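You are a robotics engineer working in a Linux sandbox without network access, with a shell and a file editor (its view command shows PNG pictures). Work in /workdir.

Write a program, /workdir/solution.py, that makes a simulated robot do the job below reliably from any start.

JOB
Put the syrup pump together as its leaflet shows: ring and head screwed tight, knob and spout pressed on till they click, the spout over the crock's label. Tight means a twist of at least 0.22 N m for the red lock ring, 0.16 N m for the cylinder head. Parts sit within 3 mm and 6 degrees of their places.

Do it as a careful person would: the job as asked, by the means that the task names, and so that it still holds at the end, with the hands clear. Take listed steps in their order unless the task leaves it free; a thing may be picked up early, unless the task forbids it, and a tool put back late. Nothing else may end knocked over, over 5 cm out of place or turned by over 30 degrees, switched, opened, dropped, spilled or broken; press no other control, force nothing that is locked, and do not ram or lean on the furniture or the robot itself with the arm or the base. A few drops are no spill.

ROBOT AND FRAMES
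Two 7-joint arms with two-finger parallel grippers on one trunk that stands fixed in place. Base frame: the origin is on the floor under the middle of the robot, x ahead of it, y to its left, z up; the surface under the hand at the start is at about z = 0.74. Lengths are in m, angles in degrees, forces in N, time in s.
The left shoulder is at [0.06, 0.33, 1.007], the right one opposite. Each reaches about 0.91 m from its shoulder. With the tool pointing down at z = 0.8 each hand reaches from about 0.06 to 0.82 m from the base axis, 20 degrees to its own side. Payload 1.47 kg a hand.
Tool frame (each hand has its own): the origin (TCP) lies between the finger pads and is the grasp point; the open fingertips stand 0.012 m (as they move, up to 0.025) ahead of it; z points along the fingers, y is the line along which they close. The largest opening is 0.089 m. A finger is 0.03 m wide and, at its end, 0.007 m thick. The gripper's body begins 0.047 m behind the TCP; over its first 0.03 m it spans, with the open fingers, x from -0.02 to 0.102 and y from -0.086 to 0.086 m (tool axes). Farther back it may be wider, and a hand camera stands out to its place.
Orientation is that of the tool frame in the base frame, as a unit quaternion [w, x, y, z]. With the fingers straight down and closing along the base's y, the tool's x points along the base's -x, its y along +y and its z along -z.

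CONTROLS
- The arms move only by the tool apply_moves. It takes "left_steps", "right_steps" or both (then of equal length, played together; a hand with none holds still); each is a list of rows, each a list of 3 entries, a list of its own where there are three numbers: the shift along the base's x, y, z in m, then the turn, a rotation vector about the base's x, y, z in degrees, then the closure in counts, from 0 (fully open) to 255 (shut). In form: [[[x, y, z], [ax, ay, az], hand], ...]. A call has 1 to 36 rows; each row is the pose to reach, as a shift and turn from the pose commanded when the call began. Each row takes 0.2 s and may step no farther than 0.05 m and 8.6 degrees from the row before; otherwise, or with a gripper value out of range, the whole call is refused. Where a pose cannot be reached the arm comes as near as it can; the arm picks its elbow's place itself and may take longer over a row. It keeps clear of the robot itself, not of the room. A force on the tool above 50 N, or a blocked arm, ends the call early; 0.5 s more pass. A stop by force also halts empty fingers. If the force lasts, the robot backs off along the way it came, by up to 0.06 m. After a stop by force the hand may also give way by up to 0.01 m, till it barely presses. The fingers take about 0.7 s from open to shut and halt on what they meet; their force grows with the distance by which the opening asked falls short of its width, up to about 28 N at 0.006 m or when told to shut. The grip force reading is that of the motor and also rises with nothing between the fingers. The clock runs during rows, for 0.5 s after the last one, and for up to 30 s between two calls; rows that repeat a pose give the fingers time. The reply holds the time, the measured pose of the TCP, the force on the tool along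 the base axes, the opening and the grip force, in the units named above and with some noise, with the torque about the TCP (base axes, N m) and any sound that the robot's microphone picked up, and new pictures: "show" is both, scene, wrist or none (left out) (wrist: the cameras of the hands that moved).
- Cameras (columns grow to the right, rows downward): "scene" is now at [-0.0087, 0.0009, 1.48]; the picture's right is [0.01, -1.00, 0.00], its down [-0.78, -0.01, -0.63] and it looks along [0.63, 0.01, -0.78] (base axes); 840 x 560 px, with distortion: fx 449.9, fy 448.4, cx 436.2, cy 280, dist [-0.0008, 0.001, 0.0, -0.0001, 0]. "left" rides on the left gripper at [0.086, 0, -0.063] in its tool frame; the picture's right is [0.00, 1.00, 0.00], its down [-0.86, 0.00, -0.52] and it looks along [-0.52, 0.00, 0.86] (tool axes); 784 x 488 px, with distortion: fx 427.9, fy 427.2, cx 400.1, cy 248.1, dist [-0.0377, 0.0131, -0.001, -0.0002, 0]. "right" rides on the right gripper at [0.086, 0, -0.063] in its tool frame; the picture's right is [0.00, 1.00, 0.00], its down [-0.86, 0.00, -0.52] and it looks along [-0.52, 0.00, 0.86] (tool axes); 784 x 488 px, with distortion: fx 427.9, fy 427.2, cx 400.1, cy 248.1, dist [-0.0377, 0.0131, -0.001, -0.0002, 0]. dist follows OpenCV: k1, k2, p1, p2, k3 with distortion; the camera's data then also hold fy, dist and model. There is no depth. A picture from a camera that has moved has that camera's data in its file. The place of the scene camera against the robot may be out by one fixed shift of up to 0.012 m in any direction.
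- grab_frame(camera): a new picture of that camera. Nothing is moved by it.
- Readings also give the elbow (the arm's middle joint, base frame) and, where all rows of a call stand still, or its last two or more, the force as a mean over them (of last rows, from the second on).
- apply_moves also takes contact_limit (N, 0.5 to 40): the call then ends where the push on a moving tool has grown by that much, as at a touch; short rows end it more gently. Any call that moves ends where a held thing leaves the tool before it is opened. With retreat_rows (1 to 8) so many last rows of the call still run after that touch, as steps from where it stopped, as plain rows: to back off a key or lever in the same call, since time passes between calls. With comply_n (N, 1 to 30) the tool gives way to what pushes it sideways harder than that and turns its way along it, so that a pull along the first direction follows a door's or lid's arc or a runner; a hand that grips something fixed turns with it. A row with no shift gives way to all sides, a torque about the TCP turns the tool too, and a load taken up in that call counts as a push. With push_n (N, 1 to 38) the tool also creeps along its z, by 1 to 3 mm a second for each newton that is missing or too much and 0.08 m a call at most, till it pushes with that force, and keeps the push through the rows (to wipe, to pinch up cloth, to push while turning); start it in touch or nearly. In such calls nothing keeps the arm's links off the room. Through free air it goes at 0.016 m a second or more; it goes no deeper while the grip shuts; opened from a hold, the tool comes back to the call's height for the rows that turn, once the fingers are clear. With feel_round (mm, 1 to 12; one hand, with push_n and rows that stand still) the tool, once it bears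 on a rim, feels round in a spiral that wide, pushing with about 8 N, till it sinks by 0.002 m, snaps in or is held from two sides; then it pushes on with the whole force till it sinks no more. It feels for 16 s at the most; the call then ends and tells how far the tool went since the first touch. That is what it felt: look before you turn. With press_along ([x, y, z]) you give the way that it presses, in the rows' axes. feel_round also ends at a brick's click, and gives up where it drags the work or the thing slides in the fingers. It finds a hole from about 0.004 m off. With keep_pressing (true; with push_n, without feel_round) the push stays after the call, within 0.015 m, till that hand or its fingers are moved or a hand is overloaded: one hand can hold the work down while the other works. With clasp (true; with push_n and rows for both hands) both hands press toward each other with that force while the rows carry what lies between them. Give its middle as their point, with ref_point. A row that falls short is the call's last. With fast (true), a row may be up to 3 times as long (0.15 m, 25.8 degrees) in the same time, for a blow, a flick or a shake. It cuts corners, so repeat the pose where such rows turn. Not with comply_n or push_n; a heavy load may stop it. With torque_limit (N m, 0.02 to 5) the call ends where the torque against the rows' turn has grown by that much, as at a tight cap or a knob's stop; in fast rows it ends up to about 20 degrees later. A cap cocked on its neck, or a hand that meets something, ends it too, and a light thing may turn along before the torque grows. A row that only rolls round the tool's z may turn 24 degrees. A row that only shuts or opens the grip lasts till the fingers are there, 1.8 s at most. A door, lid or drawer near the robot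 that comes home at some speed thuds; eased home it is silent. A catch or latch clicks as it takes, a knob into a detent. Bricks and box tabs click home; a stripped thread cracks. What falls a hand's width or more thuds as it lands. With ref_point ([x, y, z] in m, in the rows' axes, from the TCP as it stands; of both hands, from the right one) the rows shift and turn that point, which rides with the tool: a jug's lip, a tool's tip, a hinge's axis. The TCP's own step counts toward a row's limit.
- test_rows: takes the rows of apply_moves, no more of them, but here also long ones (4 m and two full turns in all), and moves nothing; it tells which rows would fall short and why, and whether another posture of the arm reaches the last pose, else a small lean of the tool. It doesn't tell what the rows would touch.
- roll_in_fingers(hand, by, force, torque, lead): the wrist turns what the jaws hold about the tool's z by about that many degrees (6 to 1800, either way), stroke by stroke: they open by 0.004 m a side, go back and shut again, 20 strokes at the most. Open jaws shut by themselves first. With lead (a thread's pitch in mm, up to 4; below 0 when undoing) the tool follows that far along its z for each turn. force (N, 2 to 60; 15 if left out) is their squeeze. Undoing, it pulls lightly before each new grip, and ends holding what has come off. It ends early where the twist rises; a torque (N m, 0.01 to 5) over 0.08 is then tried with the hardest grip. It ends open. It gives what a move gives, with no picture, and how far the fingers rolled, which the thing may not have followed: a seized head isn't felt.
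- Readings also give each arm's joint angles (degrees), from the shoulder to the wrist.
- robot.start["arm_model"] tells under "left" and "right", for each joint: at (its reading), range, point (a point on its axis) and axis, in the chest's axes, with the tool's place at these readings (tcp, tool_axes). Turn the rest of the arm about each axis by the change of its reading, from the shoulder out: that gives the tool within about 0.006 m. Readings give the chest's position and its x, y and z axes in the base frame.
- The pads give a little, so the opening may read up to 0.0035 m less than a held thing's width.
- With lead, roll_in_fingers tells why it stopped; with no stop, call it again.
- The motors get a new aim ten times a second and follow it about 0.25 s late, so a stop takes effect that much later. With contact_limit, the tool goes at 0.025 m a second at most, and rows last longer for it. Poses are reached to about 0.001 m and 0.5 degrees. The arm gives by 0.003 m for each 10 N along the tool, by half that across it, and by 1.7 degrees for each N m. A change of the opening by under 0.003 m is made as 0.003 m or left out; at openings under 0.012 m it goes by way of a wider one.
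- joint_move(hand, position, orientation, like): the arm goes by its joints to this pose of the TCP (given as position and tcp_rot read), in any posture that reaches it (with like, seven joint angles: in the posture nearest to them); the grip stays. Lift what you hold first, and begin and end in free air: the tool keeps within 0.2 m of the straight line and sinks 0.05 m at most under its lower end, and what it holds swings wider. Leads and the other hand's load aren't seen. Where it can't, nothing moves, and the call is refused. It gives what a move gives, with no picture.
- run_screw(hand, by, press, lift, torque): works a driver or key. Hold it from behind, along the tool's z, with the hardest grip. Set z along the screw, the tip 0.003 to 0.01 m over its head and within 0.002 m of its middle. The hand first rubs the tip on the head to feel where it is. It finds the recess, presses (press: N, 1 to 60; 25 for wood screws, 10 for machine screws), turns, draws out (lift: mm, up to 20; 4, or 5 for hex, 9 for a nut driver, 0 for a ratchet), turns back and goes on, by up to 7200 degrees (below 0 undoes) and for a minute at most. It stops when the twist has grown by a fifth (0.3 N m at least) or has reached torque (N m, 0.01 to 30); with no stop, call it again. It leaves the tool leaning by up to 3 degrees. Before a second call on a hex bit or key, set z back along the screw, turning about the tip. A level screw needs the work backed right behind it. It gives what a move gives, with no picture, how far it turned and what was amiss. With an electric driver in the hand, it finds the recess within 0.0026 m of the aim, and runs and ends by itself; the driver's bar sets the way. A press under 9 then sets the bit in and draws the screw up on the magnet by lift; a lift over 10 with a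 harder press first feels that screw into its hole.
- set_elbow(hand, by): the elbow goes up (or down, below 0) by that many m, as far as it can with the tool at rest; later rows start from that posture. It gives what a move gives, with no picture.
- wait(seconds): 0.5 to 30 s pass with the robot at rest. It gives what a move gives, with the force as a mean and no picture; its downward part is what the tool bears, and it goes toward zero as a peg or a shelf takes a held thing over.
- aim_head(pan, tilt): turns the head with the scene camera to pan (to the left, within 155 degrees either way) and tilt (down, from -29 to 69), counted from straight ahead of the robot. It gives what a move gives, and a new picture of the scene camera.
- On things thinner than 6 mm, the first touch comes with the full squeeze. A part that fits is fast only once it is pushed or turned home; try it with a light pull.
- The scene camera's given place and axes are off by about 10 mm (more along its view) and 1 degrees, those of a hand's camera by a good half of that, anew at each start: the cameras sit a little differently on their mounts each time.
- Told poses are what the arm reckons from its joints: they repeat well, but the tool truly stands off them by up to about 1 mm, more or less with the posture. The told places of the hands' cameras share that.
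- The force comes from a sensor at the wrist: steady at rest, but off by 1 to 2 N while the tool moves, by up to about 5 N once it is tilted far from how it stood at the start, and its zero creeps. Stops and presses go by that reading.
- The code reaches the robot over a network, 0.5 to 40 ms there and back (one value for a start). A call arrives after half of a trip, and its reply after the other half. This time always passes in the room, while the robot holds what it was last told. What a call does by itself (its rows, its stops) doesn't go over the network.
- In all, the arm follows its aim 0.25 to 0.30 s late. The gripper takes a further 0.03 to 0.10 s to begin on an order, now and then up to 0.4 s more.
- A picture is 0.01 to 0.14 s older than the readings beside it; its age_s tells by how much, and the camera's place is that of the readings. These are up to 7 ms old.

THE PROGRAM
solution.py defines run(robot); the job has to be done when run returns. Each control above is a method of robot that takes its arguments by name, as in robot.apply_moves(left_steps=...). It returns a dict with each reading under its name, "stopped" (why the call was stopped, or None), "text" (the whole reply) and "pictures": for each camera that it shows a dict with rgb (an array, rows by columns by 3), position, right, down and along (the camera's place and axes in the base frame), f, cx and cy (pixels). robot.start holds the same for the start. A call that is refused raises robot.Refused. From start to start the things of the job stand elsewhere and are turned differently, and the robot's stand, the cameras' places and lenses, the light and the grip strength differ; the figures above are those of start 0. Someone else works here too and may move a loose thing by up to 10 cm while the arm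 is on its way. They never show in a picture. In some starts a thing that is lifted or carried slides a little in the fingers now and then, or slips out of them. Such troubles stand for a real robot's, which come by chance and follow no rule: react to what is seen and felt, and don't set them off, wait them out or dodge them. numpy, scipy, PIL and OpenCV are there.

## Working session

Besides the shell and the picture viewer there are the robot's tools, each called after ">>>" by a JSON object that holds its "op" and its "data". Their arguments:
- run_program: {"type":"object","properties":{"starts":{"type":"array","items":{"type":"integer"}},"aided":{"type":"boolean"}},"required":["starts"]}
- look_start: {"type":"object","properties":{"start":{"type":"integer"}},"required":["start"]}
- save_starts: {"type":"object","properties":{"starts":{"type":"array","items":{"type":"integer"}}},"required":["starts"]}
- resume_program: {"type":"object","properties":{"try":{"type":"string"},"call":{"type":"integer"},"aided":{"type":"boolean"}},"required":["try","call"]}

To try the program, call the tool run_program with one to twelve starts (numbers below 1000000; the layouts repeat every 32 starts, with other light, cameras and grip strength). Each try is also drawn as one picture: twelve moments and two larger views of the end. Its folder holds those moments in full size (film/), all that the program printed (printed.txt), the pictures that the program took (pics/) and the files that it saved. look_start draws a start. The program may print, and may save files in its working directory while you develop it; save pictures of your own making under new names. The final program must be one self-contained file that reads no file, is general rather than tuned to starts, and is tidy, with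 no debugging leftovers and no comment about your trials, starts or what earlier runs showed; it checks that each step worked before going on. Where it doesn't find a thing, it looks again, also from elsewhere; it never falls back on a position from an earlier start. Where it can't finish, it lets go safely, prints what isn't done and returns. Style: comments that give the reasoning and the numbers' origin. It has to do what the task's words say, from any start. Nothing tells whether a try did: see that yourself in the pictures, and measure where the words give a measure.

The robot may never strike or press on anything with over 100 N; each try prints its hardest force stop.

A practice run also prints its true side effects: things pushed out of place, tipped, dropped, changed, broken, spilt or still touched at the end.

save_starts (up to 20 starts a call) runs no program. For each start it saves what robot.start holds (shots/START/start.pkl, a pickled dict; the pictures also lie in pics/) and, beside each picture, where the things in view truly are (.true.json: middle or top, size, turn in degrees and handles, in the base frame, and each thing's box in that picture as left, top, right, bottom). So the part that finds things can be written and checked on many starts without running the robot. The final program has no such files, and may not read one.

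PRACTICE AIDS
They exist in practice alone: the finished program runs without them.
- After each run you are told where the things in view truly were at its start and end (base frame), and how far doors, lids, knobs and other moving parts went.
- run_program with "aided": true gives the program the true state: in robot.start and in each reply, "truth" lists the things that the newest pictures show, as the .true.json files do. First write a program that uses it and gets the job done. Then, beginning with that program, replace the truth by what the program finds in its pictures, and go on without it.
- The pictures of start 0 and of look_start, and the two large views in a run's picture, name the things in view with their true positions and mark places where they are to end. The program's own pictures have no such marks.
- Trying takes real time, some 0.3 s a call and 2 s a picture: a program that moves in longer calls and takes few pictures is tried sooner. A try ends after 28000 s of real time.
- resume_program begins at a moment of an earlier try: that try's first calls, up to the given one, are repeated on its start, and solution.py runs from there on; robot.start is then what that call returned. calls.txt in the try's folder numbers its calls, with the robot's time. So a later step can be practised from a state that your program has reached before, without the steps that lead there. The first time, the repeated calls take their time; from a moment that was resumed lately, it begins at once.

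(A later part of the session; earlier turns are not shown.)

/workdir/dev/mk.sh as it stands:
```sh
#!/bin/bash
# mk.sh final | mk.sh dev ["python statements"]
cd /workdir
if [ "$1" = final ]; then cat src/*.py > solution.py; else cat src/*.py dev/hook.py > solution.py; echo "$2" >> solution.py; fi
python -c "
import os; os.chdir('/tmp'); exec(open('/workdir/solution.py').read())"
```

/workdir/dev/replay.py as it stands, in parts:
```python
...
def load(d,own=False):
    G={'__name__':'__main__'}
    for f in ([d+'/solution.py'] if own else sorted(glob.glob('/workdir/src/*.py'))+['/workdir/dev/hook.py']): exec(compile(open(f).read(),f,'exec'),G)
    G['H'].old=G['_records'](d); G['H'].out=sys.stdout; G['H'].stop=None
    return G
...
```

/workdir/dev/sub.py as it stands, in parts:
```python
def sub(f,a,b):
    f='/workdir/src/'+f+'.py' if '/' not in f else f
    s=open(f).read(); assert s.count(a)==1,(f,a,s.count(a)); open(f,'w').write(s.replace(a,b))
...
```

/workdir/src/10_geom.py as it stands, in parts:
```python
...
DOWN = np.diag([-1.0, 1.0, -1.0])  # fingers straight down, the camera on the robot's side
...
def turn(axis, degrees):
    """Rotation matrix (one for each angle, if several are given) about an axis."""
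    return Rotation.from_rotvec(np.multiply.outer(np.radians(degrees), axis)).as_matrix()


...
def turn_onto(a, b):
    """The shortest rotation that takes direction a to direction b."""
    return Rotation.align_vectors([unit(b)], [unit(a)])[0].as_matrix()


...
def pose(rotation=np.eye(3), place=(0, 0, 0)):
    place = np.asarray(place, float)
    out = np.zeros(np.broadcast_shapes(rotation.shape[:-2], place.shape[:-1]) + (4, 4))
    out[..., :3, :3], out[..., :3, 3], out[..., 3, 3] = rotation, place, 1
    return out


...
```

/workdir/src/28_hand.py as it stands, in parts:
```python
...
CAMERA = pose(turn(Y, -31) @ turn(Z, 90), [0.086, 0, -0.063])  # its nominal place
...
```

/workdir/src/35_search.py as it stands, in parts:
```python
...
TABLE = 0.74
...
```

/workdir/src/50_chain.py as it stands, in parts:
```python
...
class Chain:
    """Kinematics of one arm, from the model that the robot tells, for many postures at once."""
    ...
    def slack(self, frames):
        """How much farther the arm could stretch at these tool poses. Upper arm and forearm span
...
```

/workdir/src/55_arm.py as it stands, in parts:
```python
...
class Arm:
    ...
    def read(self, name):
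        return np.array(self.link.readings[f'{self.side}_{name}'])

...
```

View /workdir/start0/pics/000_scene.png

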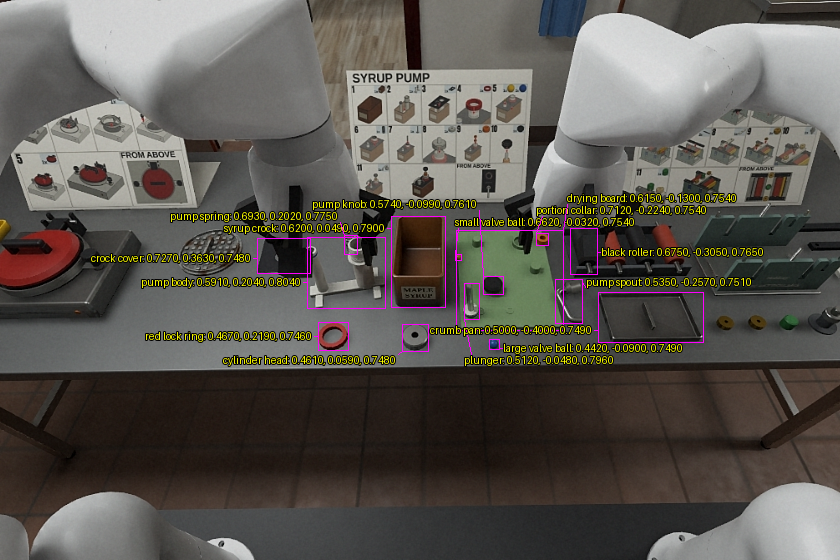

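```bash
cd /workdir && cat dev/lib.py dev/replay.py dev/sub.py dev/pics.py; export OMP_NUM_THREADS=1; cat > /tmp/s.py <<'E'
exec(open('/workdir/dev/lib.py').read())
import pickle
S=pickle.load(open('/workdir/shots/9/start.pkl','rb'))
chest = pose(np.transpose(S['chest axes']), S['chest position'])
for side,sign in (('left',1),('right',-1)):
    ch=Chain(S['arm_model'][side],chest)
    for x,y in [(0.38, 0.41), (0.68, 0.41), (0.68, 0.19), (0.68, -0.03),(0.62,-0.03),(0.64,0.0), (0.38, -0.03),(0.38, 0.19)]:
        eye = np.array([x, y * sign, 1.16])
        ahead = turn_onto(-Z, [max(0.52 - x, 0), 0, TABLE - eye[2]])
        rotation = ahead @ turn(Z, 90 * sign) @ turn(Y, 31) @ DOWN
        f=pose(rotation, eye - rotation @ CAMERA[:3, 3])
        print(side,x,y,ch.slack(f).round(3),f[:3,3].round(3))
E
python /tmp/s.py
```

```text
import pickle,glob,sys,time,os
for f in sorted(glob.glob('/workdir/src/*.py')): exec(compile(open(f).read(),f,'exec'))
np.set_printoptions(suppress=True,linewidth=200,precision=3)
def crop(v,shape,T,size=300,others=(),pad=1.25,draw=True):
    P,n,w=v.outline(shape,T,others); c=v.project(P if len(P)>20 and others else carry(T,shape.skin)); m=(c.min(0)+c.max(0))/2; r=(c.max(0)-c.min(0)).max()/2*pad; k=size/2/r
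    A=np.array([[k,0,size/2-k*m[0]],[0,k,size/2-k*m[1]]])
    im=cv2.warpAffine(v.rgb,A,(size,size),flags=cv2.INTER_CUBIC)[:,:,::-1].copy()
    if draw and len(P):
        d,q=v.edges_near(P,n,2)
        for u,g in zip(v.project(P),q*np.exp(-(d/1.6)**2)): cv2.circle(im,tuple(np.round((A@[*u,1])*8).astype(int)),6,(0,255,0) if g>.3 else (255,0,255),-1,cv2.LINE_AA,3)
    return im
def sheet(ims,cols,f='/workdir/dev/a.png'):
    ims=list(ims)
    while len(ims)%cols: ims.append(0*ims[0])
    cv2.imwrite(f,np.vstack([np.hstack(ims[i:i+cols]) for i in range(0,len(ims),cols)]))
def dif(A,B): return np.r_[turn_vector(A[:3,:3]@B[:3,:3].T),(A-B)[:3,3]*1e3].round(2)
TOLD={'left':pose(turn(Y,-0.14)@CAMERA[:3,:3],[.08552,.00007,-.06221]),'right':pose(turn(Y,-0.14)@CAMERA[:3,:3],[.08764,-.0002,-.06468])}
FC=pickle.load(open('/workdir/dev/fc.pkl','rb')); TR=pickle.load(open('/workdir/dev/truth.pkl','rb'))
SH={'syrup crock':CROCK,'pump body':BODY,'crock cover':COVER,'red lock ring':RING,'portion collar':COLLAR,'cylinder head':HEAD,'pump knob':KNOB,'plunger':PLUNGER,'pump spout':SPOUT,'pump spring':SPRING,'large valve ball':LARGE_BALL,'small valve ball':SMALL_BALL}
def truepose(t):
    shape=SH[t['name']]; Rm=turn(Z,t['yaw']-90); T=pose(Rm,np.array(t['centre'])-Rm@shape.middle); T[2,3]=t['foot_top_z'][0]; return T
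def D(x): return pose(Rotation.from_rotvec(np.radians(x[:3])).as_matrix(),np.array(x[3:6])*1e-3)
import json
def loadpic(f):
    p=json.load(open(f[:-4]+'.json')); p['rgb']=cv2.imread(f)[:,:,::-1].copy(); return p
def tune(make,p0,cases,slack,steps=(.4,.2,.1),keys=None):
    """cases: list of (pose, views[, others]); coordinate search on summed match"""
    p=dict(p0); cases=[list(c) for c in cases]
    def ev(p,upd=False):
        sh=make(**p); t=0
        for c in cases:
            F,m=fit(sh,c[0],c[1],slack,2.5 if upd else 1,*c[2:]); t+=m
            if upd: c[0]=F
        return t/len(cases)
    for st in steps:
        ev(p,True); best=ev(p)
        for k in keys or p:
            for sg in(1,-1):
                moved=False
                while True:
                    q=dict(p); q[k]=round(q[k]+sg*st,2); m=ev(q)
                    if m>best+3e-4: p,best,moved=q,m,True
                    else: break
                if moved: break
        print(st,round(best,3),p,flush=True)
    return p,cases
def load6(s):
    L=pickle.load(open(f'/workdir/runs/006_start{s}/log.pkl','rb'))
    for e in L:
        if e['hand']!='scene':
            h=e['hand']; pic=e['pic']; tool=told_camera(pic)@inverse(TOLD[h]); e['view']=lambda pic=pic,tool=tool,h=h: View(pic,tool@FC[s,h],tool,.0887)
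    return L
S6=(12,14,18,29,30,13,20,27)
def tilted(sh,t,vs,slack=(5,5,5,3,3,2)):
    best=(None,-1)
    for yaw in range(0,360,15) if t['tilt'] else [0]:
        Rm=turn(Z,yaw)@turn(X,t['tilt']); T=pose(Rm,np.array(t['centre'])-Rm@sh.middle)
        r=fit(sh,T,vs,slack,5)
        if r[1]>best[1]: best=r
    return best
NAME={'crock':'syrup crock','drying board':'drying board','pump body':'pump body','cover':'crock cover','lock ring':'red lock ring','small ball':'small valve ball','large ball':'large valve ball','spring':'pump spring','plunger':'plunger','cylinder head':'cylinder head','collar':'portion collar','knob':'pump knob','spout':'pump spout'}
def show_map(b):
    r=b.relief(); im=np.zeros(r.SIZE+(3,),np.uint8); im[...,1]=np.where(r.heights>TABLE+.001,70+np.clip((r.heights-TABLE)*1500,0,185),0)
    im[...,2]=np.where(b.strangers>0,70+np.clip((b.strangers-TABLE)*1500,0,185),0); im[...,0]=np.clip((b.strangers-TABLE-.12)*1500,0,255)
    return im[::-1,::-1][:480,30:-30].copy()
"""replay(run, own=True): re-runs a recorded try offline; own=False uses the present src"""
import sys,glob
def load(d,own=False):
    G={'__name__':'__main__'}
    for f in ([d+'/solution.py'] if own else sorted(glob.glob('/workdir/src/*.py'))+['/workdir/dev/hook.py']): exec(compile(open(f).read(),f,'exec'),G)
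    G['H'].old=G['_records'](d); G['H'].out=sys.stdout; G['H'].stop=None
    return G
def play(G):
    class R:
        class Refused(Exception): pass
        def __getattr__(s,k): raise G['Ended']
    try: G['_run'](G['Rob'](R()))
    except G['Ended']: pass
    return G['H'].job
if __name__=='__main__': play(load('/workdir/runs/'+sys.argv[1],len(sys.argv)>2))
def sub(f,a,b):
    f='/workdir/src/'+f+'.py' if '/' not in f else f
    s=open(f).read(); assert s.count(a)==1,(f,a,s.count(a)); open(f,'w').write(s.replace(a,b))
def between(f,a,b,new):
    f='/workdir/src/'+f+'.py' if '/' not in f else f
    s=open(f).read(); assert s.count(a)==1,(f,a,s.count(a)); i=s.index(a); j=s.index(b,i+1) if b else len(s); open(f,'w').write(s[:i]+new+s[j:])
import sys,glob,cv2,numpy as np
# pics.py run first last [scale] [cols]
d='/workdir/runs/'+sys.argv[1]; a,b=int(sys.argv[2]),int(sys.argv[3]); k=float(sys.argv[4]) if len(sys.argv)>4 else .5; cols=int(sys.argv[5]) if len(sys.argv)>5 else 3
fs=sorted((int(f.split('/')[-1].split('_')[0]),f) for f in glob.glob(d+'/pics/*.png')); ims=[]
for n,f in fs:
    if a<=n<=b:
        im=cv2.resize(cv2.imread(f),(int(784*k),int(488*k)),interpolation=cv2.INTER_AREA); cv2.putText(im,str(n),(4,14),0,.5,(0,255,255),1); ims.append(im)
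while len(ims)%cols: ims.append(0*ims[0])
cv2.imwrite('/workdir/dev/a.png',np.vstack([np.hstack(ims[i:i+cols]) for i in range(0,len(ims),cols)]))
left 0.38 0.41 0.245 [0.411 0.451 1.067]
left 0.68 0.41 -0.01 [0.68  0.451 1.062]
left 0.68 0.19 0.039 [0.68  0.231 1.062]
left 0.68 -0.03 0.017 [0.68  0.011 1.062]
left 0.62 -0.03 0.069 [0.62  0.011 1.062]
left 0.64 0.0 0.06 [0.64  0.041 1.062]
left 0.38 -0.03 0.289 [0.411 0.011 1.067]
left 0.38 0.19 0.326 [0.411 0.231 1.067]
right 0.38 0.41 0.245 [ 0.411 -0.451  1.067]
right 0.68 0.41 -0.01 [ 0.68  -0.451  1.062]
right 0.68 0.19 0.039 [ 0.68  -0.231  1.062]
right 0.68 -0.03 0.017 [ 0.68  -0.011  1.062]
right 0.62 -0.03 0.069 [ 0.62  -0.011  1.062]
right 0.64 0.0 0.059 [ 0.64  -0.041  1.062]
right 0.38 -0.03 0.289 [ 0.411 -0.011  1.067]
right 0.38 0.19 0.326 [ 0.411 -0.231  1.067]
```

```bash
cd /workdir && python - <<'E'
exec(open('dev/sub.py').read())
sub('70_job',"(0.68, 0.41), (0.68, 0.19), (0.68, -0.03)","(0.63, 0.41), (0.68, 0.19), (0.66, -0.03)")
E
dev/mk.sh dev
```

```text
(no output)
```

>>> {"op": "run_program", "data": {"starts": [9,19,3,0], "aided": true}}

```text
start 9: the program ran to its end; ended at 722 s after 460 calls; force stops 0; side effects: sp ball large is still touched; picture: runs/023_start9/film.png
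truly, at the start (base frame, m): syrup crock middle [0.57, 0.073, 0.79], turned -84.0 degrees; pump body middle [0.602, 0.207, 0.804], turned -89.0 degrees; crock cover middle [0.66, 0.352, 0.748], turned -92.0 degrees; large valve ball middle [0.682, -0.098, 0.757], turned -150.0 degrees; small valve ball middle [0.718, -0.122, 0.754], turned -36.0 degrees; pump spring middle [0.71, 0.099, 0.775], turned -177.0 degrees; plunger middle [0.61, -0.119, 0.795], turned -107.0 degrees; portion collar middle [0.432, -0.213, 0.746], turned -39.0 degrees; portion collar middle [0.442, -0.006, 0.746], turned -160.0 degrees; red lock ring middle [0.423, 0.191, 0.746], turned 9.0 degrees; cylinder head middle [0.411, 0.108, 0.748], turned 5.0 degrees; pump knob middle [0.505, -0.16, 0.761], turned 38.0 degrees; pump spout middle [0.592, -0.191, 0.775], turned -92.0 degrees; crumb pan middle [0.45, -0.4, 0.749], turned -90.0 degrees; black roller middle [0.625, -0.305, 0.765], turned -90.0 degrees; drying board middle [0.617, -0.127, 0.754], turned -92.0 degrees
truly, at the end (base frame, m): syrup crock middle [0.571, 0.073, 0.79], turned -84.0 degrees; pump body middle [0.571, 0.074, 0.81], turned -85.0 degrees; crock cover middle [0.571, 0.074, 0.848], turned -84.0 degrees; large valve ball middle [0.684, -0.1, 0.793], turned -151.0 degrees; pump spring middle [0.71, 0.099, 0.775], turned -177.0 degrees; plunger middle [0.61, -0.119, 0.795], turned -106.0 degrees; portion collar middle [0.432, -0.213, 0.746], turned -39.0 degrees; portion collar middle [0.442, -0.006, 0.746], turned -160.0 degrees; red lock ring middle [0.611, 0.078, 0.849], turned -91.0 degrees; cylinder head middle [0.411, 0.108, 0.748], turned 5.0 degrees; pump knob middle [0.505, -0.16, 0.761], turned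 38.0 degrees; pump spout middle [0.591, -0.191, 0.774], turned -92.0 degrees; drying board middle [0.617, -0.127, 0.754], turned -92.0 degrees; syrup pump leaflet middle [0.889, -0.035, 0.873], turned -85.0 degrees; black roller middle [0.625, -0.305, 0.765], turned -90.0 degrees; red roller middle [0.625, -0.367, 0.765], turned -90.0 degrees
cover: it slipped out of the fingers
large ball: the arm finds no room there
large ball: the arm finds no room there
large ball: the arm finds no room there
large ball: the arm finds no room there
large ball: the arm finds no room there
large ball: the fingers came down on something
large ball: the arm finds no room there
CRASH py", line 2117, in _p
    return _persist(j,name,s,*a)
  File "solution.py", line 1992, in persist
    step(*arguments)
    ~~~~^^^^^^^^^^^^
  File "solution.py", line 2115, in s
    try: return step(*a)
                ~~~~^^^^
  File "solution.py", line 1746, in let_go
    self.set_down(self.plan.start)
                  ^^^^^^^^^^^^^^^
AttributeError: 'NoneType' object has no attribute 'start'

start 19: the program ran to its end; ended at 1636 s after 984 calls; force stops 0; side effects: none; picture: runs/023_start19/film.png
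truly, at the start (base frame, m): syrup crock middle [0.586, 0.121, 0.79], turned -88.0 degrees; pump body middle [0.645, 0.255, 0.804], turned -88.0 degrees; crock cover middle [0.509, 0.396, 0.748], turned -82.0 degrees; large valve ball middle [0.721, 0.03, 0.749], turned -51.0 degrees; small valve ball middle [0.605, -0.082, 0.754], turned -31.0 degrees; pump spring middle [0.395, 0.074, 0.775], turned 108.0 degrees; plunger middle [0.55, -0.048, 0.795], turned -20.0 degrees; portion collar middle [0.452, 0.057, 0.746], turned 126.0 degrees; portion collar middle [0.696, -0.042, 0.754], turned 5.0 degrees; red lock ring middle [0.431, 0.164, 0.746], turned 89.0 degrees; cylinder head middle [0.462, 0.281, 0.748], turned -173.0 degrees; pump knob middle [0.626, -0.179, 0.761], turned -11.0 degrees; pump spout middle [0.541, -0.145, 0.775], turned -90.0 degrees; drying board middle [0.565, -0.08, 0.754], turned -90.0 degrees; crumb pan middle [0.45, -0.35, 0.749], turned -90.0 degrees; black roller middle [0.625, -0.255, 0.765], turned -90.0 degrees
truly, at the end (base frame, m): syrup crock middle [0.585, 0.123, 0.79], turned -87.0 degrees; pump body middle [0.583, 0.123, 0.81], turned -86.0 degrees; crock cover middle [0.583, 0.122, 0.848], turned -86.0 degrees; plunger middle [0.623, 0.125, 0.887], turned 78.0 degrees; portion collar middle [0.624, 0.125, 0.886], turned 22.0 degrees; portion collar middle [0.623, 0.126, 0.898], turned -97.0 degrees; red lock ring middle [0.623, 0.125, 0.849], turned 76.0 degrees; cylinder head middle [0.623, 0.125, 0.872], turned 130.0 degrees; pump knob middle [0.623, 0.125, 0.937], turned 100.0 degrees; pump spout middle [0.501, 0.117, 0.885], turned -86.0 degrees; brass thumb nut middle [0.43, -0.492, 0.748], turned -90.0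 degrees; brass thumb nut middle [0.43, -0.554, 0.748], turned -90.0 degrees; green nozzle cap middle [0.43, -0.616, 0.75], turned -90.0 degrees; batter nozzle middle [0.43, -0.685, 0.769], turned -90.0 degrees; crumb pan middle [0.45, -0.35, 0.749], turned -90.0 degrees; nozzle holder middle [0.43, -0.685, 0.753], turned -90.0 degrees
pump body: it slipped out of the fingers
large ball: the fingers came down on something
large ball: joint_move was refused: it found no way there; nothing moved
plunger: its place couldn't be made out
plunger: its place couldn't be made out
plunger: its place couldn't be made out
cylinder head: apply_moves was refused: row 1 steps farther than a row can; nothing moved
collar: the collar is no longer where it was
The pump is together.

start 3: the program ran to its end; ended at 1218 s after 713 calls; force stops 0; side effects: none; picture: runs/023_start3/film.png
truly, at the start (base frame, m): syrup crock middle [0.59, 0.149, 0.79], turned -95.0 degrees; pump body middle [0.651, 0.276, 0.804], turned 98.0 degrees; crock cover middle [0.639, 0.426, 0.748], turned -95.0 degrees; large valve ball middle [0.489, 0.0, 0.757], turned -70.0 degrees; small valve ball middle [0.474, 0.09, 0.746], turned -173.0 degrees; pump spring middle [0.736, -0.051, 0.775], turned 103.0 degrees; plunger middle [0.693, -0.107, 0.795], turned -13.0 degrees; portion collar middle [0.381, 0.06, 0.746], turned -151.0 degrees; portion collar middle [0.66, -0.043, 0.754], turned -95.0 degrees; red lock ring middle [0.467, 0.258, 0.746], turned 11.0 degrees; cylinder head middle [0.412, 0.339, 0.748], turned -102.0 degrees; pump knob middle [0.718, 0.012, 0.753], turned -45.0 degrees; pump spout middle [0.535, -0.108, 0.775], turned -90.0 degrees; drying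 board middle [0.558, -0.043, 0.754], turned -90.0 degrees; crumb pan middle [0.45, -0.3, 0.749], turned -90.0 degrees; black roller middle [0.625, -0.205, 0.765], turned -90.0 degrees
truly, at the end (base frame, m): syrup crock middle [0.592, 0.148, 0.79], turned -95.0 degrees; pump body middle [0.591, 0.149, 0.81], turned -96.0 degrees; crock cover middle [0.591, 0.148, 0.848], turned -96.0 degrees; plunger middle [0.631, 0.144, 0.887], turned -107.0 degrees; portion collar middle [0.631, 0.144, 0.886], turned -40.0 degrees; portion collar middle [0.631, 0.144, 0.898], turned 87.0 degrees; red lock ring middle [0.631, 0.144, 0.849], turned 158.0 degrees; cylinder head middle [0.631, 0.144, 0.872], turned 31.0 degrees; pump knob middle [0.631, 0.144, 0.937], turned 63.0 degrees; pump spout middle [0.509, 0.158, 0.885], turned -97.0 degrees; brass thumb nut middle [0.43, -0.504, 0.748], turned -90.0 degrees; green nozzle cap middle [0.43, -0.566, 0.75], turned -90.0 degrees; brass thumb nut middle [0.43, -0.442, 0.748], turned -90.0 degrees; batter nozzle middle [0.43, -0.635, 0.769], turned -90.0 degrees; nozzle holder middle [0.43, -0.635, 0.753], turned -90.0 degrees; blue spacer middle [0.415, -0.725, 0.756], turned -90.0 degrees
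cylinder head: apply_moves was refused: row 1 steps farther than a row can; nothing moved
The pump is together.

start 0: the program ran to its end; ended at 1079 s after 647 calls; force stops 0; side effects: none; picture: runs/023_start0/film.png
truly, at the start (base frame, m): syrup crock middle [0.62, 0.049, 0.79], turned -91.0 degrees; pump body middle [0.591, 0.204, 0.804], turned -170.0 degrees; crock cover middle [0.727, 0.363, 0.748], turned 93.0 degrees; large valve ball middle [0.442, -0.09, 0.749], turned -80.0 degrees; small valve ball middle [0.662, -0.032, 0.754], turned -93.0 degrees; pump spring middle [0.693, 0.202, 0.775], turned -16.0 degrees; plunger middle [0.512, -0.048, 0.796], turned 54.0 degrees; portion collar middle [0.752, 0.01, 0.746], turned -135.0 degrees; portion collar middle [0.712, -0.224, 0.754], turned 59.0 degrees; red lock ring middle [0.467, 0.219, 0.746], turned 107.0 degrees; cylinder head middle [0.461, 0.059, 0.748], turned -23.0 degrees; pump knob middle [0.574, -0.099, 0.761], turned 107.0 degrees; pump spout middle [0.535, -0.257, 0.751], turned -162.0 degrees; drying board middle [0.615, -0.13, 0.754], turned -90.0 degrees; crumb pan middle [0.5, -0.4, 0.749], turned -90.0 degrees; black roller middle [0.675, -0.305, 0.765], turned -90.0 degrees
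truly, at the end (base frame, m): syrup crock middle [0.621, 0.049, 0.79], turned -91.0 degrees; pump body middle [0.621, 0.048, 0.81], turned -92.0 degrees; crock cover middle [0.621, 0.049, 0.848], turned -92.0 degrees; plunger middle [0.662, 0.047, 0.888], turned -146.0 degrees; portion collar middle [0.752, 0.01, 0.746], turned -135.0 degrees; portion collar middle [0.712, -0.224, 0.754], turned 59.0 degrees; red lock ring middle [0.661, 0.047, 0.849], turned -72.0 degrees; cylinder head middle [0.661, 0.047, 0.872], turned -154.0 degrees; pump knob middle [0.574, -0.099, 0.761], turned 107.0 degrees; pump spout middle [0.535, -0.257, 0.751], turned -162.0 degrees; brass thumb nut middle [0.48, -0.542, 0.748], turned -90.0 degrees; brass thumb nut middle [0.48, -0.604, 0.748], turned -90.0 degrees; crumb pan middle [0.5, -0.4, 0.749], turned -90.0 degrees; green nozzle cap middle [0.48, -0.666, 0.75], turned -90.0 degrees; batter nozzle middle [0.48, -0.735, 0.769], turned -90.0 degrees; nozzle holder middle [0.48, -0.735, 0.753], turned -90.0 degrees
lock ring: apply_moves was refused: row 1 steps farther than a row can; nothing moved
cylinder head: the arm finds no room there
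cylinder head: apply_moves was refused: row 1 steps farther than a row can; nothing moved
collar: no hand can get at it
collar: no hand can get at it
collar: no hand can get at it
collar: no hand can get at it
collar: no hand can get at it
collar: no hand can get at it
collar: no hand can get at it
Not done: collar, collar, knob, spout
```

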